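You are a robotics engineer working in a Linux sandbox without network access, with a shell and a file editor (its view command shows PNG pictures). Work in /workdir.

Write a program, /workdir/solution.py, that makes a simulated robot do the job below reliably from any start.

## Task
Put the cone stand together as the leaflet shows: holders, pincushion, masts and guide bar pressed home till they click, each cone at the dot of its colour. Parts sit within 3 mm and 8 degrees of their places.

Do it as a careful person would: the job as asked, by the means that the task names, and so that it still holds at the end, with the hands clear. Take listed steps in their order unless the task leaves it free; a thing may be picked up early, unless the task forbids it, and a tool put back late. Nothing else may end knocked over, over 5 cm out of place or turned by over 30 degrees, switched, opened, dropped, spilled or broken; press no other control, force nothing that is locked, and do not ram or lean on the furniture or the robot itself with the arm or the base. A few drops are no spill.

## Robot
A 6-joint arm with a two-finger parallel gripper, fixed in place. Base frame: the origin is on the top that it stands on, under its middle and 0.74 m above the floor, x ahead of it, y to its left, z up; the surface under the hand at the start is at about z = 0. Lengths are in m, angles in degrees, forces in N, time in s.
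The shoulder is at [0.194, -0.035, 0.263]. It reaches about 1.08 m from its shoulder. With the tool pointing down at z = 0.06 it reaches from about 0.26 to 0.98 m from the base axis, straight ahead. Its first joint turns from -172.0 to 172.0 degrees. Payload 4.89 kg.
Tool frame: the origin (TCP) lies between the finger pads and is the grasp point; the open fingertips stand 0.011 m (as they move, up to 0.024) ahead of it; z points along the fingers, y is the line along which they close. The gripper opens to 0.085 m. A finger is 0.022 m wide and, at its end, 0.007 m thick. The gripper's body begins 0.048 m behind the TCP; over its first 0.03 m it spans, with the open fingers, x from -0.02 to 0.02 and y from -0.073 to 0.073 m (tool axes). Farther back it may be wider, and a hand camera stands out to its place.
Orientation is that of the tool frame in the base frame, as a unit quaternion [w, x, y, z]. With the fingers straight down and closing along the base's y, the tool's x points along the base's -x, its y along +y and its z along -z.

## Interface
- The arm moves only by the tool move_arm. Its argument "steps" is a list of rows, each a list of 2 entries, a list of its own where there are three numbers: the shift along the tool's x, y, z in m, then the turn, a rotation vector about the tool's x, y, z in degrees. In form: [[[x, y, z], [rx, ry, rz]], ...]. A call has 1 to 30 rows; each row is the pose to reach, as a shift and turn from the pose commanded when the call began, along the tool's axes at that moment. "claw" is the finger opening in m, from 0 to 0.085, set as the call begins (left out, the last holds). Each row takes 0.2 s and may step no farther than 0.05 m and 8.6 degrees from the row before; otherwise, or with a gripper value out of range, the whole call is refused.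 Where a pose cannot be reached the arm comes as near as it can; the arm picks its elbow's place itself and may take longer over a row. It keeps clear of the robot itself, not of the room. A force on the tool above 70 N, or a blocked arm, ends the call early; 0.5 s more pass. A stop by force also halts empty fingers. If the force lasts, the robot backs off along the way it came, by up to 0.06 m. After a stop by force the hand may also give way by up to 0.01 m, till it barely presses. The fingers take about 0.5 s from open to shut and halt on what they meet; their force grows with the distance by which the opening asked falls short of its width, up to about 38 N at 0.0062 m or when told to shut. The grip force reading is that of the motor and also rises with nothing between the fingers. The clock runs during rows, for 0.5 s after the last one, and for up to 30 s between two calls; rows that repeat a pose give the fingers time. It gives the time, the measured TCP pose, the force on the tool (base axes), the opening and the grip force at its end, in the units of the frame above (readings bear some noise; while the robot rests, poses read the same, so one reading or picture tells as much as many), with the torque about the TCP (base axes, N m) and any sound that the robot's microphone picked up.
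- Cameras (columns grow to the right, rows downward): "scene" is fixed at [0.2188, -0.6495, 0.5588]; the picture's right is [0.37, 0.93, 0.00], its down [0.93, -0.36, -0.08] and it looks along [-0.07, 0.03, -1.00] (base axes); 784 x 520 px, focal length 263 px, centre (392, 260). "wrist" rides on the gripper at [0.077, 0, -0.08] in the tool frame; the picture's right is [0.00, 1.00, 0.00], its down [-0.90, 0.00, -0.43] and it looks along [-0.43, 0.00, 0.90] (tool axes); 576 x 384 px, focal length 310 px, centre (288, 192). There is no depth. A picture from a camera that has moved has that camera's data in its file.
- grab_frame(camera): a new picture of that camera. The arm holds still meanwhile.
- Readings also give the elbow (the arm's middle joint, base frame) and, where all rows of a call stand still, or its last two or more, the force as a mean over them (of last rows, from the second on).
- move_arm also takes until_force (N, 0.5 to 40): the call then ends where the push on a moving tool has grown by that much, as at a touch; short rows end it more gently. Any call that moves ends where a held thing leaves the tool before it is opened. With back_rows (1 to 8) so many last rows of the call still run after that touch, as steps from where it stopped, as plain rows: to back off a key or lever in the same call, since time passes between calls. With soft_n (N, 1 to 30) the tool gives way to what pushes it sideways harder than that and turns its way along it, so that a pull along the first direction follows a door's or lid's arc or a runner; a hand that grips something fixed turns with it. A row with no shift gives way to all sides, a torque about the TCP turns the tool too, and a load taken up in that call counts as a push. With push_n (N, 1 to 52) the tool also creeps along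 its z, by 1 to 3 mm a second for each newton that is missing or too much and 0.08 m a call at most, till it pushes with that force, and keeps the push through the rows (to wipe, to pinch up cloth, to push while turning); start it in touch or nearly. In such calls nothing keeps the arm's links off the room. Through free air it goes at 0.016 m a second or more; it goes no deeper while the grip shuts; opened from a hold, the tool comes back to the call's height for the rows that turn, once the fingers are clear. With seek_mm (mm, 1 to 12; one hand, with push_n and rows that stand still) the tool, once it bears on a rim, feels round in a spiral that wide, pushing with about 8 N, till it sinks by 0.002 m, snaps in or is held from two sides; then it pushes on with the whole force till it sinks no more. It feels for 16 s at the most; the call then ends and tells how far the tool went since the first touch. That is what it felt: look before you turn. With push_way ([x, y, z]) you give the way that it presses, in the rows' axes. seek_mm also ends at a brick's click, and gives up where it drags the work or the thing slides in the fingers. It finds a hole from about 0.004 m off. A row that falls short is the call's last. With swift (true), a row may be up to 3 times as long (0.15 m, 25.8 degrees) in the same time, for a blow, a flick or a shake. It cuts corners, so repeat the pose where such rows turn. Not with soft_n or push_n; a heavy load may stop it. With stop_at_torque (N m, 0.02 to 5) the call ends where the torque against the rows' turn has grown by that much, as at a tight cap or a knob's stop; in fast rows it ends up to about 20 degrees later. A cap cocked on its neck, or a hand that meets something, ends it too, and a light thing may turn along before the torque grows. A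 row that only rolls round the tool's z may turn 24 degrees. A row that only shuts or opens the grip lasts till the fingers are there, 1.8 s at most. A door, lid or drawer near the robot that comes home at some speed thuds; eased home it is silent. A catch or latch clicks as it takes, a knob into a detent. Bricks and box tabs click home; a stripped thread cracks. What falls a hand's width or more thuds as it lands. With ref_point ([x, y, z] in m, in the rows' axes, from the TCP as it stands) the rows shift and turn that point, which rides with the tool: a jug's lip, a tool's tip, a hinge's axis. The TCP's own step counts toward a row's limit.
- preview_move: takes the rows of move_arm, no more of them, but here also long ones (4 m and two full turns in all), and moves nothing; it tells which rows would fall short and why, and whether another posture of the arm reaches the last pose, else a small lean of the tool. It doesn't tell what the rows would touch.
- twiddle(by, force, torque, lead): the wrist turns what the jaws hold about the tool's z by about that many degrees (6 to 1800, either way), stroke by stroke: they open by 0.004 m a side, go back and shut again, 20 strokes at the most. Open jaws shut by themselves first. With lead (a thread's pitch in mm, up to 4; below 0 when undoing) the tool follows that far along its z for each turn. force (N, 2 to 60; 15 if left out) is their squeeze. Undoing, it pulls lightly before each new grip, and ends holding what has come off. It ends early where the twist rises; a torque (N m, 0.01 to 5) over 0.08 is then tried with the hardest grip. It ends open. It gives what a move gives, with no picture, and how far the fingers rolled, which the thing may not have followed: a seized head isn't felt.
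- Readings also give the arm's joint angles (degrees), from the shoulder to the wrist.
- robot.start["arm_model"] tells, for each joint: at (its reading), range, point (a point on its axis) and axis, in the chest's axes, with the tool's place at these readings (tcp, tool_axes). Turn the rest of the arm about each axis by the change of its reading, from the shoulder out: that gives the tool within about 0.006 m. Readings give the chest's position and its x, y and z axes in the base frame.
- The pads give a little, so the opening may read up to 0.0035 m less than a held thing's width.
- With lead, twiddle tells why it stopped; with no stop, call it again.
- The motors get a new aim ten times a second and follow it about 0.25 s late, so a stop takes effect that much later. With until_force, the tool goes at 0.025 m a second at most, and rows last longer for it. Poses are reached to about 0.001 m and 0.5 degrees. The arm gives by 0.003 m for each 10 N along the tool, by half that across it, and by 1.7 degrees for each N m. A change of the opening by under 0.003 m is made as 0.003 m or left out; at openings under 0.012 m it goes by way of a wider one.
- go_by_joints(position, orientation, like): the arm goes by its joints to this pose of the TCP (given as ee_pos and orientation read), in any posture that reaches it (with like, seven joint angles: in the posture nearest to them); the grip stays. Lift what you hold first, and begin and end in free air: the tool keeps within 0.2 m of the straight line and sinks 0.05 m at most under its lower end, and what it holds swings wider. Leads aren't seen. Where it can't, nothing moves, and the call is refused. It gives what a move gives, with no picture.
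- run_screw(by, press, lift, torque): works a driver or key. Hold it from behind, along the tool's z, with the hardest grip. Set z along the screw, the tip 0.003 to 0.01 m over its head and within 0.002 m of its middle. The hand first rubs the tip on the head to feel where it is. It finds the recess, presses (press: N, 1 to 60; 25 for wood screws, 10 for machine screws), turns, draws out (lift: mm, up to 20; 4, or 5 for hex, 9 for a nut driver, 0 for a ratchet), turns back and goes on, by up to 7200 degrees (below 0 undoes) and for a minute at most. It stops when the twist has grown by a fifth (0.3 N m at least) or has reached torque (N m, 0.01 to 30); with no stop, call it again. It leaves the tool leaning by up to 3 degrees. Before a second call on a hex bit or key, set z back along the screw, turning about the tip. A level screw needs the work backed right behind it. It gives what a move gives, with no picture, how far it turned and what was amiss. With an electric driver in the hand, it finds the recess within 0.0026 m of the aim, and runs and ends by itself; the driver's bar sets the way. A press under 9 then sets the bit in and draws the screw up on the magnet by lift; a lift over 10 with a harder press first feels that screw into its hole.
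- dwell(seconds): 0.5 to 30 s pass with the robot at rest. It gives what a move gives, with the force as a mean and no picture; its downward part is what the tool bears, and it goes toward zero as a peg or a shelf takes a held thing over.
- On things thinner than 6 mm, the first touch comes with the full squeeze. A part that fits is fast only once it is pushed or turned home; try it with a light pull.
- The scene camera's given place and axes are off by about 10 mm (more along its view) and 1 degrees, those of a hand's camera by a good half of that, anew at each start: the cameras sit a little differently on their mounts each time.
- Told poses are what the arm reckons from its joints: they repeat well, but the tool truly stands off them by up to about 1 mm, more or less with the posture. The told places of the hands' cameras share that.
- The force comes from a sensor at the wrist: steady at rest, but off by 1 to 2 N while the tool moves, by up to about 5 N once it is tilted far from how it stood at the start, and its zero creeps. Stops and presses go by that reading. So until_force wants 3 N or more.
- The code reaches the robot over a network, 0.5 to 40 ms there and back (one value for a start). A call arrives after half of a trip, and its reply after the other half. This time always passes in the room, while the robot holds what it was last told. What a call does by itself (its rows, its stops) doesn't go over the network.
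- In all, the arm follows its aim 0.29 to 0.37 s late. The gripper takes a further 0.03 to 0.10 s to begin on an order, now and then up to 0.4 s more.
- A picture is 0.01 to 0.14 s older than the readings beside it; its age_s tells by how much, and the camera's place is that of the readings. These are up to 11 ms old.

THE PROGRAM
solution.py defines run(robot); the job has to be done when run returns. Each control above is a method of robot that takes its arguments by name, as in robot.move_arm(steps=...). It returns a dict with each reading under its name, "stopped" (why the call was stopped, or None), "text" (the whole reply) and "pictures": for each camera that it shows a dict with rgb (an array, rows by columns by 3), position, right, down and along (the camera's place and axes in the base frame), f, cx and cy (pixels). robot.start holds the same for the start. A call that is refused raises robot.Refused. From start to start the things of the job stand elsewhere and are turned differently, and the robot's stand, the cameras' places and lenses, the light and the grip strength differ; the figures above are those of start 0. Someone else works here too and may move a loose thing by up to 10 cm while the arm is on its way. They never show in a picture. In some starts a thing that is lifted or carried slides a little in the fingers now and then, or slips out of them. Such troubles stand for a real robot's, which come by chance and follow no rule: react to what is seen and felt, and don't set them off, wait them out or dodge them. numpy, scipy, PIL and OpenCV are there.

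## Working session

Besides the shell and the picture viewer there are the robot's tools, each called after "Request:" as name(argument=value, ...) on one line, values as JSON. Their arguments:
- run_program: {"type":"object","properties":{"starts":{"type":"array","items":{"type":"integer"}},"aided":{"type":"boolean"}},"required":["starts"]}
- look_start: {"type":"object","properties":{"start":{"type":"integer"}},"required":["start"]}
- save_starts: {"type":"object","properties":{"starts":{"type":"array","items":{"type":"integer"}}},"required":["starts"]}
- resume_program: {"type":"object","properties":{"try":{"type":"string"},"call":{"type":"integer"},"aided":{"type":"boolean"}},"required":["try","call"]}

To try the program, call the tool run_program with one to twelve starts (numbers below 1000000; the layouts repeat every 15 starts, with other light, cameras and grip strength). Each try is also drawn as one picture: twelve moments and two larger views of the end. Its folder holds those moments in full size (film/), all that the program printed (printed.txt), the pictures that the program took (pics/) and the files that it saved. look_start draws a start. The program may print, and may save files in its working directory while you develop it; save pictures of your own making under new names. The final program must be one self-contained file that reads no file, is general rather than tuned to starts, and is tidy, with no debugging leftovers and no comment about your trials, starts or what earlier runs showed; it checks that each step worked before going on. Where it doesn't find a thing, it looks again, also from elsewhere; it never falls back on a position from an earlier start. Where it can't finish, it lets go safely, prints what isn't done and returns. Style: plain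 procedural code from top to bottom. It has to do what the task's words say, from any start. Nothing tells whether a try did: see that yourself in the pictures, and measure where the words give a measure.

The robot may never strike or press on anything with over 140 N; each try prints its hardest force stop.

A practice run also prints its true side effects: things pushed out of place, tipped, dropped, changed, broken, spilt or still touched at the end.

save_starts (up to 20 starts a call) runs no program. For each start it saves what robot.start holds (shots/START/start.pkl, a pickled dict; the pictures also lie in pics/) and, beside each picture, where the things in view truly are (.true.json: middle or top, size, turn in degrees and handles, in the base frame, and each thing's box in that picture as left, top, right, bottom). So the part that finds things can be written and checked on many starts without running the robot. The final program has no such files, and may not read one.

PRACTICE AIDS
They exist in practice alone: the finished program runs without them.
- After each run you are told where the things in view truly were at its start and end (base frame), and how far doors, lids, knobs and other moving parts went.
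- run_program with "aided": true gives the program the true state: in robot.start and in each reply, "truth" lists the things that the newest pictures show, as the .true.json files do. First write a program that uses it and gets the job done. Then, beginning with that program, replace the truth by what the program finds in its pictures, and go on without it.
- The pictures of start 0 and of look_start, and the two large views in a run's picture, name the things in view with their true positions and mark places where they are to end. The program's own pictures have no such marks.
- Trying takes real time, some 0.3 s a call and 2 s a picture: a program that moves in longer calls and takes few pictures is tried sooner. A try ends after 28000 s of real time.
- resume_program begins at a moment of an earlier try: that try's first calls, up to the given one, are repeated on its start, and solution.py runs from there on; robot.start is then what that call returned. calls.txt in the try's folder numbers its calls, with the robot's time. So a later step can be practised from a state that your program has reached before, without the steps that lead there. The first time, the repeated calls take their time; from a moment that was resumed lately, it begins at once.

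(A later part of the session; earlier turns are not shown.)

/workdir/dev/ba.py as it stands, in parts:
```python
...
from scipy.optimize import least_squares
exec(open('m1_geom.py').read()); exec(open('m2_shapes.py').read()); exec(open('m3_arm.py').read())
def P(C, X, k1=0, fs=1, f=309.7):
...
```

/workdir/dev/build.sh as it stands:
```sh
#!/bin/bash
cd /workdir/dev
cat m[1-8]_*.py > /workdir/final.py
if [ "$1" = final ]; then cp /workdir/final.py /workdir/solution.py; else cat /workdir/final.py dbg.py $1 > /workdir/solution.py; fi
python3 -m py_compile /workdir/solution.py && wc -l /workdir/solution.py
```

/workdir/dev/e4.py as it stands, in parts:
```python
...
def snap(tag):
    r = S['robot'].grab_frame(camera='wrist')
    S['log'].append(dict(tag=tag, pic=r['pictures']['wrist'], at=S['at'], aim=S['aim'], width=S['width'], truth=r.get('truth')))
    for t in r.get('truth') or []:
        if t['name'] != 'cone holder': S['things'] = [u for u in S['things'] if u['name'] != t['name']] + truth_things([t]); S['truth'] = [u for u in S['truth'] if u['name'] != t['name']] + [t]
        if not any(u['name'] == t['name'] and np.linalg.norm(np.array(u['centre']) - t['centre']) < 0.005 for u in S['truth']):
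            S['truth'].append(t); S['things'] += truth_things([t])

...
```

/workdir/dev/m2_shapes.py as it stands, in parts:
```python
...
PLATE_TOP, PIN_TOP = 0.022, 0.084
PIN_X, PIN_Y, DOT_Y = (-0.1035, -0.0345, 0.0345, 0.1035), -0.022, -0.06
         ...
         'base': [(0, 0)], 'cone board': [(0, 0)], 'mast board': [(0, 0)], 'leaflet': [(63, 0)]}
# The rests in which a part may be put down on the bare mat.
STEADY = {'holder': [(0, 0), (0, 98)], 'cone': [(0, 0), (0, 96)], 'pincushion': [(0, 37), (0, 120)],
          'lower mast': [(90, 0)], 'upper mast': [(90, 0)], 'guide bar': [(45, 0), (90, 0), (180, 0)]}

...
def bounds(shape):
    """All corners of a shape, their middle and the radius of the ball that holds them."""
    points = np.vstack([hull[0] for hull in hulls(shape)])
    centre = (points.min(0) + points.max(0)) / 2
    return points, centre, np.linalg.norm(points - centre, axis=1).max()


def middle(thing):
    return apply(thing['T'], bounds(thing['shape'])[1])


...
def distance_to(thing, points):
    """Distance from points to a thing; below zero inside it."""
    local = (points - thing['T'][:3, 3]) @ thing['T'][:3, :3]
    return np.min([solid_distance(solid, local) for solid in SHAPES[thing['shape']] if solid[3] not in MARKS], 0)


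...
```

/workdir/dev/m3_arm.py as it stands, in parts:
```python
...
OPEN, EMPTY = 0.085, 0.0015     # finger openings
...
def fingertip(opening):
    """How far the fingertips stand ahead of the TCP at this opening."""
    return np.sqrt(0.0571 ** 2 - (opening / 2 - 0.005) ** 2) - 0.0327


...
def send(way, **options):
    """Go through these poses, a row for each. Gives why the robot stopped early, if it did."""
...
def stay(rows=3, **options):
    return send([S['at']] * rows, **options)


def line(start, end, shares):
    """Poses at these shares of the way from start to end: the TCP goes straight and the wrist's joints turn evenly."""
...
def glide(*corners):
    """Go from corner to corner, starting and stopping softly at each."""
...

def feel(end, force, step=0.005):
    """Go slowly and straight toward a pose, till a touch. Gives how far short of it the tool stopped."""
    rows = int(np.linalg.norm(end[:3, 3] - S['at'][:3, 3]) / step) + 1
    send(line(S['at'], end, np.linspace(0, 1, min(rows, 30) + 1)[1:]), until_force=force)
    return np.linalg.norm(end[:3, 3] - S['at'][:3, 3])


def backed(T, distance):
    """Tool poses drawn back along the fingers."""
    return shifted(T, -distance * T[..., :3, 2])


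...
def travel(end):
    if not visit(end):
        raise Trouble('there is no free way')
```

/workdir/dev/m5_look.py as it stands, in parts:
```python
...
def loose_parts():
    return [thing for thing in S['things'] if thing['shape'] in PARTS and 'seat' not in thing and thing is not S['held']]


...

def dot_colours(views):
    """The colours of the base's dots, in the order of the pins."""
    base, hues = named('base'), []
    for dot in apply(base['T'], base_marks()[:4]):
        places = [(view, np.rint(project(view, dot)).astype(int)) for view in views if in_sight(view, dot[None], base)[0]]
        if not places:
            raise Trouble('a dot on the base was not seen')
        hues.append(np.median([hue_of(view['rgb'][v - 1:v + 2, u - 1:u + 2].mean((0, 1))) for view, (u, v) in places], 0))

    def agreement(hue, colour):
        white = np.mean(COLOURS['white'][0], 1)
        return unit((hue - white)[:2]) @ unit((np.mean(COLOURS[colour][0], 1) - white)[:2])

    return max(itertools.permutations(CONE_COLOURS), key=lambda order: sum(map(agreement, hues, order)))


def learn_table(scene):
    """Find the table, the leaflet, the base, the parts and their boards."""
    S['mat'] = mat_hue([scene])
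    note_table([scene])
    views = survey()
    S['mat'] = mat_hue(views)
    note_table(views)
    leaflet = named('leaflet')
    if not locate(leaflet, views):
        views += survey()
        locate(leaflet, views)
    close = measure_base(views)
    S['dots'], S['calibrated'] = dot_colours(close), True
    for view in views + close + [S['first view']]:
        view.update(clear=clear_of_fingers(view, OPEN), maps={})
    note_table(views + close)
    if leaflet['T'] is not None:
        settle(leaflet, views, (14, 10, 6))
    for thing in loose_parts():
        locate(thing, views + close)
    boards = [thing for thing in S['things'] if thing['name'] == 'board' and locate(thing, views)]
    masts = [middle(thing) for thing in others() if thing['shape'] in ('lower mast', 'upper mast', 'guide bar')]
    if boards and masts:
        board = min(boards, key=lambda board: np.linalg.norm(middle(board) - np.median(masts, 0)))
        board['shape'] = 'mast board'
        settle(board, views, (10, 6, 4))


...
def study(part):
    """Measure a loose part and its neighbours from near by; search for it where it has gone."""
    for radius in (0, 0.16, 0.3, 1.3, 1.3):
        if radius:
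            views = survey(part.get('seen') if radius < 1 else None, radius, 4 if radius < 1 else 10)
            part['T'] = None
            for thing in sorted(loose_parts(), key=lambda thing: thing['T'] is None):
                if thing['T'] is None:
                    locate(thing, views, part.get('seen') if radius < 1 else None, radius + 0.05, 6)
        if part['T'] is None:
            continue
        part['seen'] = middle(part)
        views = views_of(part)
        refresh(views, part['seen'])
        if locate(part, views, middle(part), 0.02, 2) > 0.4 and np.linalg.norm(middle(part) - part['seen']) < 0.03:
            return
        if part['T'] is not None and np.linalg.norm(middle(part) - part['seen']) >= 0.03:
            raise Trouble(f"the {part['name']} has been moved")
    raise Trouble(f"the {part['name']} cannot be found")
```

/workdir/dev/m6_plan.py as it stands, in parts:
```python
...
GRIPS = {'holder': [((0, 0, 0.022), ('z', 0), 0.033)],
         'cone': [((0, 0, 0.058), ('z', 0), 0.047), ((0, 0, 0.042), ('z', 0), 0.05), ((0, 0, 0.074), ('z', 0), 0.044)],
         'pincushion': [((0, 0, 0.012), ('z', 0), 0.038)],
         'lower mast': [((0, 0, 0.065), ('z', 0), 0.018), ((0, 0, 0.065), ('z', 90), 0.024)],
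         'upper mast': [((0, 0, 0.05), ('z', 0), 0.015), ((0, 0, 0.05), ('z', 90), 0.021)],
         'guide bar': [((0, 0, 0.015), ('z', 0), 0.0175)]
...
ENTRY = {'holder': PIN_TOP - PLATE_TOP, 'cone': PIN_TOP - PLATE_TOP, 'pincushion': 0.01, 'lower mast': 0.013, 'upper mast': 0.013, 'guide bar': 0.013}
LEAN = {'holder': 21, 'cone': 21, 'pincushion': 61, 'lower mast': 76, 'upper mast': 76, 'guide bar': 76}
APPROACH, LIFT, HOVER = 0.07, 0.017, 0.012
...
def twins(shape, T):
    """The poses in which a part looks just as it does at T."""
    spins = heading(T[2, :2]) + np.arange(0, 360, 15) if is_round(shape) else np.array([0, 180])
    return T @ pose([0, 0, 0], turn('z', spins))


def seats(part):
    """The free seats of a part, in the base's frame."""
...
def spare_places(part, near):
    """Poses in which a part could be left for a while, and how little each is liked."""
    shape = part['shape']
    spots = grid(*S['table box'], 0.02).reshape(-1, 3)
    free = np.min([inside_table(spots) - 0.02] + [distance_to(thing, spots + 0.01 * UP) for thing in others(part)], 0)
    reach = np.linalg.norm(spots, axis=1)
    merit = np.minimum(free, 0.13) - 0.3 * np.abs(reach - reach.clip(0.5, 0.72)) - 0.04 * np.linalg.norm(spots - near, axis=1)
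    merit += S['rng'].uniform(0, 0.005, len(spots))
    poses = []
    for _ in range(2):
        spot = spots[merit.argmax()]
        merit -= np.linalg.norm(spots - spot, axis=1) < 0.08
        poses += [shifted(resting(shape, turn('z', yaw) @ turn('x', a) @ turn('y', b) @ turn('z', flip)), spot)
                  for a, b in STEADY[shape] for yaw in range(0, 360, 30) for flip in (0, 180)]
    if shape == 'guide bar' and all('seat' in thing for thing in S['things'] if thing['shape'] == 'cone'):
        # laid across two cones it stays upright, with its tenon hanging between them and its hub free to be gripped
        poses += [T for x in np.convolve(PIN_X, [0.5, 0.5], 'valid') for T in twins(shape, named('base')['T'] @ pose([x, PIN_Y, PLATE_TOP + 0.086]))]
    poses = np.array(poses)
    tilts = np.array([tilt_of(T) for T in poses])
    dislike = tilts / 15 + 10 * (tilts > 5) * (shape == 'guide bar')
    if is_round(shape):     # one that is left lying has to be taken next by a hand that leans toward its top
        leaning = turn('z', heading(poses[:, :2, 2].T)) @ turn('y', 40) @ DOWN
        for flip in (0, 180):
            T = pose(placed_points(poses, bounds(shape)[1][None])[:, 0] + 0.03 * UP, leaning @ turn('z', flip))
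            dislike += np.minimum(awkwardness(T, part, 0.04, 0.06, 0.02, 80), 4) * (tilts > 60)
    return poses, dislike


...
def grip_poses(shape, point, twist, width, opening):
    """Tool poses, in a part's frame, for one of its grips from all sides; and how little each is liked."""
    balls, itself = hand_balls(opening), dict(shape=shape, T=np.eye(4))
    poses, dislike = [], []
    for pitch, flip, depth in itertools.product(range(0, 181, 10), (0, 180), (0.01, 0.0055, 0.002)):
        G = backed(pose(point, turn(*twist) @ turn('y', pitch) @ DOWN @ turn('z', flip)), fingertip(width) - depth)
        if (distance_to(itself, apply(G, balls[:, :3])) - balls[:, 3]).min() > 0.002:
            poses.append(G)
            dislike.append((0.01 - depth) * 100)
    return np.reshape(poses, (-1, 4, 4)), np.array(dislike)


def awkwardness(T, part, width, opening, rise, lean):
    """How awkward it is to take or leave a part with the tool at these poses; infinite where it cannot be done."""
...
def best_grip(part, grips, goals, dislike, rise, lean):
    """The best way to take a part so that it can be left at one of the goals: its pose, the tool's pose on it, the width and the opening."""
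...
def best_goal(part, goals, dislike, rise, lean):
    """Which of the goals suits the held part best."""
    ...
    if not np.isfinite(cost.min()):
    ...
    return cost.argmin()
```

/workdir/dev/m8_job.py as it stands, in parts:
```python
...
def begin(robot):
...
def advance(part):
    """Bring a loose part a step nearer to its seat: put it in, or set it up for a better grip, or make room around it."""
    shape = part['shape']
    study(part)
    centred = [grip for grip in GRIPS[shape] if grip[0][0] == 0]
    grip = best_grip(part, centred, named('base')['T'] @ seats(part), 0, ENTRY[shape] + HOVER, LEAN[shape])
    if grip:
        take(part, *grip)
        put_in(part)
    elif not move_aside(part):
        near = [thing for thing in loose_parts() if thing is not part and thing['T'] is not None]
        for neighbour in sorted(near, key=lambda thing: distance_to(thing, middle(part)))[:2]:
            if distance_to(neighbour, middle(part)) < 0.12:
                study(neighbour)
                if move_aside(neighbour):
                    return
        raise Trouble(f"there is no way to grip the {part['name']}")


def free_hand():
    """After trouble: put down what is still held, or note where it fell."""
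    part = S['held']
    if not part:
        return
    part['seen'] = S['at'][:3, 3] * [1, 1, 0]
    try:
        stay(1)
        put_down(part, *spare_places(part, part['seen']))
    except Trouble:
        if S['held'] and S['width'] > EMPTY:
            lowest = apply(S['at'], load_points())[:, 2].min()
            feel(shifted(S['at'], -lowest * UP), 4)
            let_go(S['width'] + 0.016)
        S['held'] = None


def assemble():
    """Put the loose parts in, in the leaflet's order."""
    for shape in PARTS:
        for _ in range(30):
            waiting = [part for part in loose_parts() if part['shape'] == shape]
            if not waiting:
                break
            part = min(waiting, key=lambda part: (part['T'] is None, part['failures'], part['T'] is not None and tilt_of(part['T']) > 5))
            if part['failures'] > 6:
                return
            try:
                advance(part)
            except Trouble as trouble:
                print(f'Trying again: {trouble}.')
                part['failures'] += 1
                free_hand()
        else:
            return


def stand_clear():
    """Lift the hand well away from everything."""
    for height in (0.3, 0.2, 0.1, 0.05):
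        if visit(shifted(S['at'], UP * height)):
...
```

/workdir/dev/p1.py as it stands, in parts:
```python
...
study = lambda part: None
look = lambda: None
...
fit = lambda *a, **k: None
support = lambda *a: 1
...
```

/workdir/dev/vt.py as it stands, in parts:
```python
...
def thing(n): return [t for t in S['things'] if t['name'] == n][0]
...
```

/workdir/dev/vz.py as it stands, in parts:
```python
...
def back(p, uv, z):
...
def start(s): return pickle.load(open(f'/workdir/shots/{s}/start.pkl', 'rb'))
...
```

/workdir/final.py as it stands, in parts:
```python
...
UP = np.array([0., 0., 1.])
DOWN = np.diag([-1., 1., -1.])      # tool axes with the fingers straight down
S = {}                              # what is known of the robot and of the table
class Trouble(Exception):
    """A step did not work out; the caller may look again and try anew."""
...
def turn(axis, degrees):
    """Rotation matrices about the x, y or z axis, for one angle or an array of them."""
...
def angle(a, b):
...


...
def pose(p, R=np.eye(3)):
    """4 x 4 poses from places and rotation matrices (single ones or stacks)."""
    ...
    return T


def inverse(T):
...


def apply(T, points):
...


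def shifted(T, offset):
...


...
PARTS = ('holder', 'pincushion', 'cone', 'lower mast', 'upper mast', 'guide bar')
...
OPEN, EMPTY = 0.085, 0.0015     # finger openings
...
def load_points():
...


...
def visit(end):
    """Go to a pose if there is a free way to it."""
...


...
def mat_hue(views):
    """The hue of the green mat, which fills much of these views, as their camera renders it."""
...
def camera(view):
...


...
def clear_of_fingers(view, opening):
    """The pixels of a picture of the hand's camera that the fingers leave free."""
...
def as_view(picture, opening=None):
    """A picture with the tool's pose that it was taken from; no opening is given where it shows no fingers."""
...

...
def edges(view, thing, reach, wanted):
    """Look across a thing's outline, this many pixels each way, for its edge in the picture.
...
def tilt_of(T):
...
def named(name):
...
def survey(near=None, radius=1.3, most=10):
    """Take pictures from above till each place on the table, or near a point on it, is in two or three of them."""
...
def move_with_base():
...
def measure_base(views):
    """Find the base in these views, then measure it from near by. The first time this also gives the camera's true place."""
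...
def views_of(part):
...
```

```bash
cd /workdir/dev; python3 - <<'E'
import re
def sub(f,a,b,n=1):
    s=open(f).read(); assert s.count(a)>=1,(f,a); open(f,'w').write(s.replace(a,b) if n==0 else s.replace(a,b,n))
# touch moves
sub('m3_arm.py','''def feel(end, force, step=0.005):
    """Go slowly and straight toward a pose, till a touch. Gives how far short of it the tool stopped."""
    rows = int(np.linalg.norm(end[:3, 3] - S['at'][:3, 3]) / step) + 1
    send(line(S['at'], end, np.linspace(0, 1, min(rows, 30) + 1)[1:]), until_force=force)
    return np.linalg.norm(end[:3, 3] - S['at'][:3, 3])
''','''def feel(end, force, slack, step=0.005):
    """Go slowly and straight toward a pose, till a touch. Tells whether the tool got within the slack of it.

    The force reading wavers while the tool moves, so a touch that comes too early is tried again a little harder."""
    for harder in (0, 2):
        rows = int(np.linalg.norm(end[:3, 3] - S['at'][:3, 3]) / step) + 1
        send(line(S['at'], end, np.linspace(0, 1, min(rows, 30) + 1)[1:]), until_force=force + harder)
        if np.linalg.norm(end[:3, 3] - S['at'][:3, 3]) < slack:
            return True
    return False
''')
sub('m2_shapes.py','''# The rests in which a part may be put down on the bare mat.
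STEADY = {'holder': [(0, 0), (0, 98)], ''','''# The tilts at which a part may be let go on the bare mat; a holder that leans a little rights itself.
STEADY = {'holder': [(0, 0), (0, 14), (0, 98)], ''')
sub('m2_shapes.py',"'guide bar': [(45, 0), (90, 0), (180, 0)]}","'guide bar': [(90, 0), (180, 0)]}")
sub('m6_plan.py',"'lower mast': 76, 'upper mast': 76, 'guide bar': 76}","'lower mast': 91, 'upper mast': 91, 'guide bar': 91}")
sub('m6_plan.py','''    if shape == 'guide bar' and all('seat' in thing for thing in S['things'] if thing['shape'] == 'cone'):
        # laid across two cones it stays upright, with its tenon hanging between them and its hub free to be gripped
        poses += [T for x in np.convolve(PIN_X, [0.5, 0.5], 'valid') for T in twins(shape, named('base')['T'] @ pose([x, PIN_Y, PLATE_TOP + 0.086]))]
''','')
sub('m6_plan.py',"dislike = tilts / 15 + 10 * (tilts > 5) * (shape == 'guide bar')","dislike = tilts / 15")
sub('m6_plan.py',"turn('y', 40) @ DOWN","turn('y', 30) @ DOWN")
sub('m6_plan.py',"[:, 0] + 0.03 * UP, leaning","[:, 0] + 0.02 * UP, leaning")
sub('m6_plan.py',"for pitch, flip, depth in itertools.product(range(0, 181, 10), (0, 180), (0.01, 0.0055, 0.002)):","for pitch, flip, (depth, risk) in itertools.product(range(0, 181, 10), (0, 180), ((0.01, 0), (0.0055, 0.45), (0.0025, 3))):")
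sub('m6_plan.py',"dislike.append((0.01 - depth) * 100)","dislike.append(risk)")
E
cat > m7_handle.py <<'E'


# ---------------------------------------------------------------- handling the parts

def set_fingers(opening):
    if abs(S['width'] - opening) > 0.002:
        stay(1, claw=opening)


def take(part, T, G, width, opening):
    """Pick a part up, which lies at T, with the tool at G on it."""
    part['T'] = T
    set_fingers(opening)
    travel(backed(T @ G, APPROACH))
    before, view = middle(part), look()
    fit(part, [view], (5, 3, 2), [2, 2, 0.5, 0.5, 0.5, 1])
    moved = support(part, [view]) < 0.25 or np.linalg.norm(middle(part) - before) > 0.0025
    part['T'] = T
    if moved and np.linalg.norm(part.get('doubted', UP) - before) > 0.003:
        part['doubted'] = before
        raise Trouble(f"the {part['name']} is not where it was")
    if not feel(T @ G, 6, 0.003):
        glide(backed(T @ G, APPROACH))
        raise Trouble(f"the fingers met something on their way to the {part['name']}")
    stay(1, claw=0)
    if not 0.75 * width - 0.0025 < S['width'] < width + 0.005:
        let_go(opening)
        raise Trouble(f"the fingers missed the {part['name']}")
    part['grip'], part['T'], S['held'] = inverse(G), None, part
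    on_base = distance_to(named('base'), T[:3, 3]) < 0.005
    glide(shifted(S['at'], UP * (ENTRY[part['shape']] + 0.01 if on_base else LIFT)))


def let_go(opening):
    """Open the fingers and draw them back."""
    if S['held']:
        S['held']['T'], S['held'] = S['at'] @ S['held']['grip'], None
    stay(1, claw=min(opening, OPEN))
    glide(backed(S['at'], APPROACH))


def check_grip(view):
    """Measure how the held part sits in the fingers; it may have slid."""
    part, tool = S['held'], view['tool']
    view = dict(view, clear=clear_of_fingers(view, S['width']), maps={})
    pinch = pose(UP * (fingertip(S['width']) - 0.005))
    slides = [(0, 0, 0)] + list(itertools.product((0, -0.007, 0.007), (0, 0.007, 0.014), (0, -8, 8, -18, 18)))[1:]
    best = (0, part['grip'])
    for k, (x, z, pitch) in enumerate(slides):
        part['T'] = tool @ pinch @ pose([x, 0, z], turn('y', pitch)) @ inverse(pinch) @ part['grip']
        fit(part, [view], (9, 6, 3, 2), [3, 0.5, 3, 2, 5, 1], tool[:3, :3])
        best = max(best, (support(part, [view]) - 0.05 * (k > 0), inverse(tool) @ part['T']), key=lambda pair: pair[0])
        if best[0] > 0.55:
            break
    part['T'] = None
    if best[0] > 0.25:
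        part['grip'] = best[1]


def base_stayed(view):
    """Whether a view shows the base where it is thought to be; if so its place is brought up to date."""
    base = named('base')
    before = base['T']
    fit(base, [view], (5, 3, 2), [1.5, 1.5, 0.1, 0.01, 0.01, 0.3], wanted=['marks'])
    sure, off = edges(view, base, 3, ('solids', 'marks'))[3:]
    if (sure * np.exp(-(off / 2) ** 2)).sum() < 0.25 * len(sure):
        base['T'] = before
        return False
    move_with_base()
    return True


def height_over(T):
    return S['at'][2, 3] - T[2, 3]


def snapped(since):
    return S['sounds'][since:][-1:] == ['snap']


def push_home(home, most, since):
    """Push down ever harder, till a snap is heard or the tool has got past its home pose."""
    force = 10
    while not snapped(since) and force <= most and height_over(home) > -0.003:
        before = S['at']
        stay(3, push_n=force, push_way=(-S['at'][2, :3]).tolist())
        if height_over(before) > -0.002:
            force += 7


def press(part):
    """Press a part that stands in its seat home with the fingertips."""
    shape, since = part['shape'], len(S['sounds'])
    opening = 0.012 if shape == 'holder' else 0       # a holder's pin comes up between the fingers
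    top = apply(part['T'], UP * bounds(shape)[0][:, 2].max())
    rise = ENTRY[shape] + HOVER
    T = backed(pose(top, twins(shape, part['T'])[:, :3, :3] @ DOWN), fingertip(opening))
    home = T[awkwardness(shifted(T, HOVER * UP), part, opening, opening, rise, 10).argmin()]
    set_fingers(opening)
    travel(shifted(home, rise * UP))
    feel(shifted(home, -0.001 * UP), 4, rise - 0.005)
    push_home(home, 52, since)
    glide(shifted(S['at'], (rise + 0.03 - height_over(home)) * UP))


def line_up(part):
    """Carry the held part over a seat and set it right by the camera. Gives the seat and the tool's pose with the part home."""
    base, rise, free = named('base'), ENTRY[part['shape']] + HOVER, seats(part)
    for sure in (False, False, True):
        seat = free[best_goal(part, base['T'] @ free, 0, rise, LEAN[part['shape']] + 15)]
        travel(shifted(base['T'] @ seat @ inverse(part['grip']), (rise + 0.015) * UP))
        view, before = look(), base['T']
        check_grip(view)
        if base_stayed(view) or sure:
            break
        measure_base(survey(middle(base), 0.25, 5))
        if np.abs(base['T'] - before).max() < 0.003:
            break
    home = min(twins(part['shape'], base['T'] @ seat) @ inverse(part['grip']), key=lambda T: np.abs(T - S['at'])[:3, :3].sum())
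    travel(shifted(home, (rise - 0.005) * UP))
    return seat, home


def put_in(part):
    """Put the held part in its seat, and push it home unless it is a cone."""
    shape, rim = part['shape'], ENTRY[part['shape']] - 0.003
    by_its_end = abs(inverse(part['grip'])[0, 3]) > 0.04 and shape == 'guide bar'
    for aside in ((0, 0), (0, 0), (0, 1), (0, -1), (1, 0), (-1, 0))[:6 if by_its_end else 3]:
        seat, home = line_up(part)
        since = len(S['sounds'])
        if by_its_end:      # it would turn in the fingers sooner than take a push, so the camera has to tell whether it went in
            home = shifted(home, named('base')['T'][:3, :2] @ aside / 1000)
            feel(home, 4, rim + 0.005, 0.002)
            check_grip(look())
            home = named('base')['T'] @ seat @ inverse(part['grip'])
            home = shifted(S['at'], UP * ((named('base')['T'] @ seat)[2, 3] - (S['at'] @ part['grip'])[2, 3]))
        else:
            feel(home, 4, 0.004 if shape == 'cone' else rim + 0.005)
            if height_over(home) > rim and shape != 'cone':
                stay(3, push_n=8, seek_mm=5, push_way=(-S['at'][2, :3]).tolist())
        if snapped(since) or height_over(home) < (0.004 if shape == 'cone' else 0.007 if by_its_end else rim):
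            break
        glide(shifted(S['at'], (ENTRY[shape] + HOVER - height_over(home)) * UP))
    else:
        raise Trouble(f"the {part['name']} does not go into its seat")
    if shape != 'cone' and not by_its_end:
        push_home(home, 52 if shape == 'holder' else 24 if angle(home[:3, 2], -UP) < 25 else 10, since)
    let_go(S['width'] + 0.012)
    make_fast(part, seat, since)


def make_fast(part, seat, since):
    """See to it that a part which stands in a seat is home: a cone by the camera, any other by its snap."""
    part['seat'] = seat
    move_with_base()
    for _ in range(2):
        if part['shape'] != 'cone' and not snapped(since):
            press(part)
    if not (in_place(part, [look()]) or in_place(part, views_of(part)) if part['shape'] == 'cone' else snapped(since)):
        del part['seat']
        raise Trouble(f"the {part['name']} is not home")


def in_place(part, views):
    """Whether the views show a part in its seat."""
    seat = part['T']
    fit(part, views, (6, 4, 2), [3, 3, 3, 2, 2, 2])
    good = support(part, views) > 0.25 and np.linalg.norm(part['T'][:3, 3] - seat[:3, 3]) < 0.003 and angle(part['T'][:3, 2], UP) < 5
    part['T'] = seat
    return good


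def put_down(part, goals, dislike):
    """Leave the held part in one of these poses on the mat."""
    goal = goals[best_goal(part, goals, dislike, 0.03, 100)]
    travel(shifted(goal @ inverse(part['grip']), 0.04 * UP))
    check_grip(look())
    T = goal @ inverse(part['grip'])
    travel(shifted(T, 0.012 * UP))
    if not feel(shifted(T, -0.004 * UP), 4, 0.008, 0.002):
        glide(shifted(T, 0.04 * UP))
        raise Trouble(f"something is in the way where the {part['name']} was to be left")
    let_go(S['width'] + 0.016)
E
python3 - <<'E'
def sub(f,a,b,n=1):
    s=open(f).read(); assert s.count(a)>=1,(f,a); open(f,'w').write(s.replace(a,b) if n==0 else s.replace(a,b,n))
f='/workdir/dev/m7_handle.py'
sub(f,"            home = named('base')['T'] @ seat @ inverse(part['grip'])\n","")
f='/workdir/dev/m8_job.py'
sub(f,'''    centred = [grip for grip in GRIPS[shape] if grip[0][0] == 0]
    grip = best_grip(part, centred, named''','''    grip = best_grip(part, GRIPS[shape], named''')
sub(f,"feel(shifted(S['at'], -lowest * UP), 4)","feel(shifted(S['at'], -lowest * UP), 4, 0.004)")
E
./build.sh; timeout 560 python3 p1.py 0 1 2 6 2>&1 | tail -60
```

```text
1505 /workdir/solution.py
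start 0
   holder      t 98 pick 18 roll  0 gap 11.5 at [-5.  0. 21.] op 8 -> 66 gap 7.1 tilt 14
   holder      t 14 pick 14 roll  0 gap 26.2 at [ 0.  0. 12.] op 8 ->  0 gap 13.6 tilt 0
   holder      t 99 pick 19 roll  0 gap 12.4 at [-5.  0. 21.] op 8 -> 66 gap 7.1 tilt 14
   holder      t 14 pick 14 roll  0 gap 26.2 at [ 0.  0. 12.] op 8 ->  0 gap 12.5 tilt 0
   green cone  t 96 pick  6 roll  0 gap  8.9 at [-10.   0.  42.] op 8 ->  6 gap 21.7 tilt 96
   green cone  t 96 pick 36 roll  0 gap 12.1 at [-9.  0. 53.] op 8 -> 60 gap 8.1 tilt 0
   lower mast  t  0 pick 10 roll  0 gap 58.3 at [-2.  0. 55.] op 8 -> 10 gap 25.5 tilt 0
   upper mast  t  0 pick 20 roll  0 gap 58.3 at [-3.  0. 41.] op 8 -> 20 gap 37.7 tilt 0
   guide bar   t  0 pick 30 roll 29 gap  5.9 at [69.  1. 13.] op 8 -> 30 gap 48.1 tilt 0
   left [] calls 192 rows 1668 28 s
start 1
   holder      t110 pick 28 roll 28 gap  5.0 at [-2.  0. 23.] op 8 -> 12 gap 16.1 tilt 98
   holder      t 98 pick 18 roll  0 gap 11.8 at [-5.  0. 21.] op 8 -> 66 gap 7.1 tilt 14
   holder      t 14 pick 14 roll  0 gap 26.2 at [ 0.  0. 12.] op 8 ->  0 gap 12.5 tilt 0
   holder      t 98 pick 23 roll 14 gap  9.1 at [-5.  0. 21.] op 8 -> 66 gap 7.1 tilt 14
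   holder      t 14 pick 14 roll  0 gap 26.2 at [ 0.  0. 12.] op 8 ->  0 gap 12.5 tilt 0
   holder      t 99 pick 19 roll  0 gap 12.4 at [-5.  0. 21.] op 8 -> 66 gap 7.1 tilt 14
   holder      t 14 pick 14 roll  0 gap 26.2 at [ 0.  0. 12.] op 8 ->  0 gap 13.6 tilt 0
   holder      t 99 pick 29 roll  0 gap  9.7 at [-5.  0. 20.] op 8 -> 56 gap 21.1 tilt 14
   holder      t 14 pick 14 roll  0 gap 26.2 at [ 0.  0. 12.] op 8 ->  0 gap 13.6 tilt 0
   left [] calls 196 rows 1802 18 s
start 2
   holder      t 99 pick 29 roll  0 gap  9.7 at [-5.  0. 20.] op 8 -> 56 gap 21.1 tilt 13
   holder      t 13 pick 14 roll  0 gap 26.2 at [ 0.  0. 12.] op 8 ->  0 gap 12.5 tilt 0
   holder      t 99 pick 19 roll  0 gap 12.4 at [-5.  0. 21.] op 8 -> 66 gap 7.1 tilt 14
   holder      t 14 pick 14 roll  0 gap 26.2 at [ 0.  0. 12.] op 8 ->  0 gap 12.5 tilt 0
   upper mast  t  0 pick 20 roll  0 gap 48.5 at [-3.  0. 41.] op 8 -> 20 gap 37.7 tilt 0
   guide bar   t  0 pick 10 roll  0 gap 16.3 at [68.  0. 10.] op 8 -> 10 gap 48.7 tilt 0
   left [] calls 168 rows 1407 13 s
start 6
   holder      t 99 pick 39 roll  0 gap  7.4 at [-5.  0. 19.] op 8 -> 46 gap 12.9 tilt 13
   holder      t 13 pick 14 roll  0 gap 26.2 at [ 0.  0. 12.] op 8 ->  0 gap 13.6 tilt 0
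   holder      t 99 pick 29 roll  0 gap  9.7 at [-5.  0. 20.] op 8 -> 56 gap 12.2 tilt 14
   holder      t 14 pick 14 roll  0 gap 26.2 at [ 0.  0. 12.] op 8 ->  0 gap 13.6 tilt 0
   pincushion  t117 pick 27 roll  0 gap 10.8 at [-10.   0.  12.] op 8 -> 53 gap 7.6 tilt 36
   pincushion  t 36 pick 27 roll  0 gap 22.2 at [-1.  0.  7.] op 8 -> 10 gap 13.2 tilt 0
   green cone  t 96 pick 14 roll  0 gap 13.6 at [-9.  0. 45.] op 8 -> 14 gap 19.0 tilt 96
   green cone  t 96 pick 36 roll  0 gap 12.1 at [-9.  0. 53.] op 8 -> 60 gap 8.0 tilt 0
   upper mast  t  0 pick 20 roll  0 gap 58.3 at [-3.  0. 41.] op 8 -> 20 gap 37.7 tilt 0
   guide bar   t  0 pick 10 roll  0 gap 16.3 at [68.  0. 10.] op 8 -> 10 gap 48.7 tilt 0
   left [] calls 202 rows 1830 27 s
```

```bash
cd /workdir/dev; python3 - <<'E'
def sub(f,a,b,n=1):
    s=open(f).read(); assert s.count(a)>=1,(f,a); open(f,'w').write(s.replace(a,b) if n==0 else s.replace(a,b,n))
f='m7_handle.py'
s=open(f).read()
a=s.index('def base_stayed'); b=s.index('def height_over')
s=s[:a]+s[b:]
open(f,'w').write(s)
sub(f,"if base_stayed(view) or sure:","if base_stayed([view]) or sure:")
sub(f,'''    """See to it that a part which stands in a seat is home: a cone by the camera, any other by its snap."""''','''    """See to it that a part which stands in a seat is home: by its snap, or else by the camera."""''')
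sub(f,'''    if not (in_place(part, [look()]) or in_place(part, views_of(part)) if part['shape'] == 'cone' else snapped(since)):
        del part['seat']
        raise Trouble(f"the {part['name']} is not home")
''','''    if snapped(since) or in_place(part, [look()]) or in_place(part, views_of(part)):
        part['sure'] = snapped(since) or part['shape'] == 'cone'
    else:
        del part['seat']
        raise Trouble(f"the {part['name']} is not home")
''')
f='m5_look.py'
sub(f,'''def dot_colours(''','''def base_stayed(views):
    """Whether the views show the base where it is thought to be; if so its place is brought up to date."""
    base = named('base')
    before = base['T']
    fit(base, views, (5, 3, 2), [1.5, 1.5, 0.1, 0.01, 0.01, 0.3], wanted=['marks'])
    sure, off = np.concatenate([edges(view, base, 3, ('solids', 'marks'))[3:] for view in views], 1)
    if (sure * np.exp(-(off / 2) ** 2)).sum() < 0.25 * len(sure):
        base['T'] = before
        return False
    move_with_base()
    return True


def dot_colours(''')
sub(f,'''            part['T'] = None
            for thing in sorted(loose_parts(), key=lambda thing: thing['T'] is None):
                if thing['T'] is None:
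''','''            part['T'] = None
            if not base_stayed(views):
                measure_base(survey(middle(named('base')), 0.25, 5))
            for thing in loose_parts():
                if thing['T'] is None:
''')
sub(f,'''    raise Trouble(f"the {part['name']} cannot be found")''','''    part['failures'] += 2
    raise Trouble(f"the {part['name']} cannot be found")''')
sub(f,'''    S['mat'] = mat_hue([scene])
''','''    S['mat'], S['mount'], S['calibrated'] = mat_hue([scene]), S['told mount'], False
''')
f='m8_job.py'
sub(f,'''    study(part)
    grip = best_grip(part, GRIPS[shape], named('base')['T'] @ seats(part), 0, ENTRY[shape] + HOVER, LEAN[shape])
''','''    study(part)
    goals = named('base')['T'] @ seats(part)
    off = np.abs(goals - part['T'])[:, :3, 3] / [0.003, 0.003, ENTRY[shape] / 2]
    if off.max(1).min() < 1 and tilt_of(part['T']) < 8:
        return make_fast(part, seats(part)[off.max(1).argmin()], len(S['sounds']))
    grip = best_grip(part, GRIPS[shape], goals, 0, ENTRY[shape] + HOVER, LEAN[shape])
''')
s=open(f).read()
a=s.index('def free_hand')
s=s[:a]+'''def free_hand():
    """After trouble: put down what is still held, or note where it fell."""
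    part = S['held']
    for last_try in (False, False, True):
        if not S['held']:
            return
        part['seen'] = S['at'][:3, 3] * [1, 1, 0]
        try:
            stay(1)
            if last_try:
                feel(shifted(S['at'], -apply(S['at'], load_points())[:, 2].min() * UP), 4, 0.004)
                let_go(S['width'] + 0.016)
            else:
                put_down(part, *spare_places(part, part['seen']))
        except Trouble:
            if last_try or S['width'] < EMPTY:
                S['held'] = None


def assemble():
    """Put the loose parts in, in the leaflet's order."""
    for shape in PARTS:
        for _ in range(30):
            waiting = [part for part in loose_parts() if part['shape'] == shape]
            if not waiting:
                break
            part = min(waiting, key=lambda part: (part['T'] is None, part['failures'], part['T'] is not None and tilt_of(part['T']) > 5))
            if part['failures'] > 7:
                return
            try:
                advance(part)
            except Trouble as trouble:
                print(f'Trying again: {trouble}.')
                part['failures'] += 1
                free_hand()
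        else:
            return


def stand_clear():
    """Lift the hand well away from everything."""
    for height in (0.3, 0.2, 0.1, 0.05):
        if visit(shifted(S['at'], UP * height)):
            break


def run(robot):
    begin(robot)
    for _ in range(3):
        try:
            learn_table(as_view(robot.start['pictures']['scene']))
            assemble()
            stand_clear()
            break
        except Trouble as trouble:
            print(f'Trying again: {trouble}.')
    left = [part['name'] for part in S['things'] if part['shape'] in PARTS and not part.get('sure')]
    print(f"Not done: {', '.join(left)}." if left else 'The cone stand is put together.')
'''
open(f,'w').write(s)
E
./build.sh; timeout 560 python3 p1.py 2 2>&1 | tail -8
```

```text
1518 /workdir/solution.py
start 2
   holder      t 99 pick 29 roll  0 gap  9.7 at [-5.  0. 20.] op 8 -> 56 gap 21.1 tilt 13
   holder      t 13 pick 14 roll  0 gap 26.2 at [ 0.  0. 12.] op 8 ->  0 gap 12.5 tilt 0
   holder      t 99 pick 19 roll  0 gap 12.4 at [-5.  0. 21.] op 8 -> 66 gap 7.1 tilt 14
   holder      t 14 pick 14 roll  0 gap 26.2 at [ 0.  0. 12.] op 8 ->  0 gap 12.5 tilt 0
   upper mast  t  0 pick 20 roll  0 gap 48.5 at [-3.  0. 41.] op 8 -> 20 gap 37.7 tilt 0
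   guide bar   t  0 pick 10 roll  0 gap 16.3 at [68.  0. 10.] op 8 -> 10 gap 48.7 tilt 0
   left [] calls 168 rows 1407 13 s
```

Request:
run_program(starts=[0,1,2,6], aided=true)

```text
start 0: the program ran to its end; ended at 1549 s after 779 calls; force stops 1, the hardest at 322 N; side effects: none; picture: runs/013_start0/film.png
truly, at the start (base frame, m): cone stand base middle [0.222, -0.48, 0.042], turned -69.0 degrees; red overlock cone middle [0.161, -0.738, 0.058], turned 78.0 degrees; yellow overlock cone middle [0.202, -0.822, 0.058], turned 157.0 degrees; green overlock cone middle [0.049, -0.848, 0.022], turned 93.0 degrees; blue overlock cone middle [0.235, -0.717, 0.058], turned 180.0 degrees; cone holder middle [0.36, -0.831, 0.031], turned -180.0 degrees; cone holder middle [0.36, -0.699, 0.031], turned 180.0 degrees; cone holder middle [0.3, -0.857, 0.024], turned 61.0 degrees; cone holder middle [0.31, -0.746, 0.024], turned 80.0 degrees; green lower mast middle [0.247, -0.201, 0.055], turned 163.0 degrees; white upper mast middle [0.283, -0.087, 0.048], turned 163.0 degrees; thread guide bar middle [0.194, -0.122, 0.024], turned 73.0 degrees; pink pincushion middle [0.361, -0.174, 0.03], turned 163.0 degrees; cone stand leaflet middle [-0.024, -0.456, 0.133], turned 90.0 degrees; cone board middle [0.26, -0.765, 0.005], turned 90.0 degrees
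truly, at the end (base frame, m): cone stand base middle [0.303, -0.446, 0.042], turned -69.0 degrees; red overlock cone middle [0.246, -0.357, 0.071], turned 102.0 degrees; yellow overlock cone middle [0.269, -0.422, 0.071], turned 174.0 degrees; green overlock cone middle [0.294, -0.486, 0.071], turned -47.0 degrees; blue overlock cone middle [0.318, -0.55, 0.071], turned -179.0 degrees; cone holder middle [0.245, -0.357, 0.044], turned -142.0 degrees; cone holder middle [0.27, -0.421, 0.044], turned -147.0 degrees; green lower mast middle [0.347, -0.429, 0.074], turned 111.0 degrees; white upper mast middle [0.347, -0.429, 0.152], turned -69.0 degrees; thread guide bar middle [0.347, -0.429, 0.198], turned -67.0 degrees; pink pincushion middle [0.379, -0.524, 0.044], turned 116.0 degrees
Trying again: the marks on the base were not made out.
Trying again: the guide bar is not home.
Trying again: the guide bar does not go into its seat.
Trying again: the guide bar does not go into its seat.
Trying again: the guide bar does not go into its seat.
Trying again: the guide bar does not go into its seat.
Trying again: the guide bar does not go into its seat.
The cone stand is put together.
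calls 779 robot time 1548.8 cpu 224

start 1: the program ran to its end; ended at 694 s after 300 calls; force stops 0; side effects: mattress is still touched; picture: runs/013_start1/film.png
truly, at the start (base frame, m): cone stand base middle [0.47, 0.228, 0.042], turned -128.0 degrees; red overlock cone middle [0.233, 0.39, 0.058], turned 90.0 degrees; yellow overlock cone middle [0.152, 0.312, 0.058], turned -16.0 degrees; green overlock cone middle [0.137, 0.39, 0.058], turned 90.0 degrees; blue overlock cone middle [0.265, 0.303, 0.058], turned -81.0 degrees; cone holder middle [0.057, 0.202, 0.018], turned -141.0 degrees; cone holder middle [0.281, 0.205, 0.024], turned 120.0 degrees; cone holder middle [0.013, 0.268, 0.015], turned 29.0 degrees; cone holder middle [0.174, 0.232, 0.024], turned 141.0 degrees; green lower mast middle [0.717, 0.319, 0.055], turned 95.0 degrees; white upper mast middle [0.837, 0.329, 0.048], turned 95.0 degrees; thread guide bar middle [0.77, 0.399, 0.024], turned 5.0 degrees; pink pincushion middle [0.736, 0.118, 0.021], turned -136.0 degrees; cone stand leaflet middle [0.407, 0.555, 0.133], turned -4.0 degrees; mast board middle [0.778, 0.309, 0.01], turned 5.0 degrees
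truly, at the end (base frame, m): cone stand base middle [0.47, 0.228, 0.042], turned -128.0 degrees; red overlock cone middle [0.233, 0.39, 0.058], turned 90.0 degrees; yellow overlock cone middle [0.152, 0.312, 0.058], turned -16.0 degrees; green overlock cone middle [0.137, 0.39, 0.058], turned 90.0 degrees; blue overlock cone middle [0.265, 0.303, 0.058], turned -81.0 degrees; cone holder middle [0.057, 0.204, 0.018], turned -152.0 degrees; cone holder middle [0.431, 0.214, 0.044], turned 58.0 degrees; cone holder middle [0.516, 0.323, 0.044], turned -33.0 degrees; cone holder middle [0.473, 0.268, 0.044], turned 73.0 degrees; green lower mast middle [0.717, 0.319, 0.055], turned 95.0 degrees; white upper mast middle [0.837, 0.329, 0.048], turned 95.0 degrees; thread guide bar middle [0.77, 0.399, 0.024], turned 5.0 degrees; pink pincushion middle [0.736, 0.118, 0.021], turned -136.0 degrees; cone board middle [0.185, 0.29, 0.005], turned 0.0 degrees
Trying again: the arm was stopped: stopped in row 12: the arm was blocked (hand on something outside); the commanded pose is now the measured one.
Trying again: the arm was stopped: out of reach.
Trying again: the arm was stopped: out of reach.
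Trying again: the arm was stopped: stopped in row 19: the arm was blocked (hand on something outside); the commanded pose is now the measured one.
Trying again: the arm was stopped: stopped in row 19: the arm was blocked; the commanded pose is now the measured one.
Trying again: the arm was stopped: stopped in row 20: the arm was blocked (hand on something outside); the commanded pose is now the measured one.
Trying again: the arm was stopped: stopped in row 19: the arm was blocked; the commanded pose is now the measured one.
Trying again: the arm was stopped: stopped in row 19: the arm was blocked; the commanded pose is now the measured one.
Trying again: the arm was stopped: stopped in row 21: the arm was blocked; the commanded pose is now the measured one.
Trying again: the arm was stopped: stopped in row 6: the arm was blocked; the commanded pose is now the measured one.
Trying again: the arm was stopped: stopped in row 3: the arm was blocked (hand on something outside); the commanded pose is now the measured one.
Trying again: the arm was stopped: stopped in row 10: the arm was blocked; the commanded pose is now the measured one.
Not done: red cone, yellow cone, green cone, blue cone, pincushion, lower mast, upper mast, holder, guide bar.
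calls 300 robot time 694.0 cpu 76

start 2: the program ran to its end; ended at 876 s after 412 calls; force stops 0; side effects: none; picture: runs/013_start2/film.png
truly, at the start (base frame, m): cone stand base middle [0.312, -0.48, 0.042], turned -40.0 degrees; red overlock cone middle [0.16, -0.717, 0.058], turned 180.0 degrees; yellow overlock cone middle [0.235, -0.813, 0.058], turned 180.0 degrees; green overlock cone middle [0.16, -0.813, 0.058], turned 180.0 degrees; blue overlock cone middle [0.233, -0.693, 0.058], turned -93.0 degrees; cone holder middle [0.357, -0.819, 0.024], turned 54.0 degrees; cone holder middle [0.354, -0.75, 0.024], turned 134.0 degrees; cone holder middle [0.298, -0.831, 0.031], turned 180.0 degrees; cone holder middle [0.298, -0.699, 0.031], turned 180.0 degrees; green lower mast middle [0.23, -0.257, 0.055], turned 175.0 degrees; white upper mast middle [0.24, -0.138, 0.048], turned 175.0 degrees; thread guide bar middle [0.16, -0.191, 0.024], turned 85.0 degrees; pink pincushion middle [0.436, -0.211, 0.021], turned -105.0 degrees; cone stand leaflet middle [-0.015, -0.48, 0.133], turned 90.0 degrees; cone board middle [0.26, -0.765, 0.005], turned 90.0 degrees
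truly, at the end (base frame, m): cone stand base middle [0.312, -0.48, 0.042], turned -40.0 degrees; red overlock cone middle [0.219, -0.431, 0.071], turned -174.0 degrees; yellow overlock cone middle [0.272, -0.474, 0.071], turned -177.0 degrees; green overlock cone middle [0.325, -0.519, 0.071], turned 161.0 degrees; blue overlock cone middle [0.378, -0.563, 0.071], turned -83.0 degrees; cone holder middle [0.325, -0.519, 0.044], turned -132.0 degrees; cone holder middle [0.219, -0.43, 0.044], turned -140.0 degrees; cone holder middle [0.378, -0.563, 0.044], turned -167.0 degrees; cone holder middle [0.272, -0.475, 0.045], turned 174.0 degrees; green lower mast middle [0.343, -0.443, 0.074], turned 140.0 degrees; thread guide bar middle [0.343, -0.443, 0.198], turned 141.0 degrees; pink pincushion middle [0.417, -0.51, 0.044], turned -117.0 degrees
Trying again: the holder slipped out of the fingers.
Trying again: the upper mast is not home.
Trying again: the upper mast has been moved.
The cone stand is put together.
calls 412 robot time 875.7 cpu 76

start 6: the program ran to its end; ended at 2207 s after 1082 calls; force stops 0; side effects: none; picture: runs/013_start6/film.png
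truly, at the start (base frame, m): cone stand base middle [0.301, -0.475, 0.042], turned -148.0 degrees; red overlock cone middle [0.16, -0.717, 0.058], turned 180.0 degrees; yellow overlock cone middle [0.235, -0.813, 0.058], turned 180.0 degrees; green overlock cone middle [0.091, -0.918, 0.022], turned -12.0 degrees; blue overlock cone middle [0.235, -0.717, 0.058], turned 180.0 degrees; cone holder middle [0.355, -0.864, 0.024], turned 164.0 degrees; cone holder middle [0.351, -0.731, 0.024], turned 157.0 degrees; cone holder middle [0.298, -0.831, 0.031], turned 180.0 degrees; cone holder middle [0.298, -0.699, 0.031], turned 180.0 degrees; green lower mast middle [0.252, -0.25, 0.055], turned 176.0 degrees; white upper mast middle [0.26, -0.13, 0.048], turned 176.0 degrees; thread guide bar middle [0.182, -0.185, 0.024], turned 86.0 degrees; pink pincushion middle [0.497, -0.223, 0.02], turned 73.0 degrees; mast board middle [0.271, -0.191, 0.01], turned 86.0 degrees
truly, at the end (base frame, m): cone stand base middle [0.301, -0.475, 0.042], turned -148.0 degrees; red overlock cone middle [0.377, -0.401, 0.071], turned -153.0 degrees; yellow overlock cone middle [0.319, -0.438, 0.071], turned -171.0 degrees; green overlock cone middle [0.261, -0.474, 0.071], turned 102.0 degrees; blue overlock cone middle [0.202, -0.511, 0.071], turned 166.0 degrees; green lower mast middle [0.327, -0.516, 0.074], turned -148.0 degrees; white upper mast middle [0.537, -0.162, 0.008], turned 31.0 degrees; thread guide bar middle [0.182, -0.185, 0.024], turned 86.0 degrees; pink pincushion middle [0.24, -0.565, 0.044], turned -178.0 degrees
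Trying again: the holder slipped out of the fingers.
Trying again: something is in the way where the holder was to be left.
Trying again: the holder slipped out of the fingers.
Trying again: the holder slipped out of the fingers.
Trying again: the holder slipped out of the fingers.
Trying again: the upper mast is not home.
Trying again: there is no way to grip the upper mast.
Trying again: the upper mast slipped out of the fingers.
Trying again: the marks on the base were not made out.
Not done: upper mast, guide bar.
calls 1082 robot time 2207.5 cpu 154
```

```bash
ls /workdir/runs | tail -5
```

```text
012_start2
013_start0
013_start1
013_start2
013_start6
```

```bash
cd /workdir/dev; cat > lg.sh <<'E'
#!/bin/bash
# lg.sh run from to
sed -E "s/np.int64//; s/, 'push_way': [^}]*//; s/ +/ /g" /workdir/runs/$1/log.txt | grep -v "^ [0-9]* [0-9]* \. {'claw': 0.0[0-9]*} [^a-z]*F [^a-z]*w [0-9.]*$" | awk -v a=${2:-0} -v b=${3:-99999} '$1+0>=a && $1+0<=b' | cut -c1-${4:-190}
E
chmod +x lg.sh; grep -n "TROUBLE\|advance\|force" ../runs/013_start0/log.txt | grep -v until_force | cut -c1-150 | sed -E 's/ +/ /g'; grep -i "force\b" ../runs/013_start0/calls.txt | head
```

```text
2: 33 79 TROUBLE in measure_base the marks on the base were not made out
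22: 67 162 advance ==== holder (failures 0)
42: 90 230 advance ==== holder (failures 0)
62: 113 275 advance ==== holder (failures 0)
74: 131 315 advance ==== holder (failures 0)
95: 156 360 advance ==== holder (failures 0)
107: 176 404 advance ==== holder (failures 0)
119: 194 445 advance ==== holder (failures 0)
142: 221 492 advance ==== pincushion (failures 0)
159: 242 534 advance ==== red cone (failures 0)
174: 260 571 advance ==== yellow cone (failures 0)
189: 279 608 advance ==== blue cone (failures 0)
204: 297 640 advance ==== green cone (failures 0)
216: 316 691 advance ==== green cone (failures 0)
231: 335 728 advance ==== lower mast (failures 0)
256: 364 785 advance ==== upper mast (failures 0)
279: 393 845 advance ==== guide bar (failures 0)
331: 457 961 . {'push_n': 24, 'push_way': [-0.002, 0.004, 1.0]} [ 0.353 -0.4432 0.2518] F [-0.3 1.3 -2.1] w 0.0 stopped in row 2: the forc
336: 465 972 TROUBLE in put_in the guide bar is not home
338: 465 972 advance ==== guide bar (failures 1)
379: 534 1111 TROUBLE in put_in the guide bar does not go into its seat
386: 542 1128 advance ==== guide bar (failures 2)
424: 590 1212 TROUBLE in put_in the guide bar does not go into its seat
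431: 598 1229 advance ==== guide bar (failures 3)
469: 646 1311 TROUBLE in put_in the guide bar does not go into its seat
476: 654 1327 advance ==== guide bar (failures 4)
514: 702 1411 TROUBLE in put_in the guide bar does not go into its seat
521: 710 1428 advance ==== guide bar (failures 5)
559: 758 1508 TROUBLE in put_in the guide bar does not go into its seat
562: 759 1509 TROUBLE in put_down the guide bar cannot be left anywhere as it is held
564: 760 1510 TROUBLE in put_down the guide bar cannot be left anywhere as it is held
568: 765 1517 advance ==== guide bar (failures 6)
```

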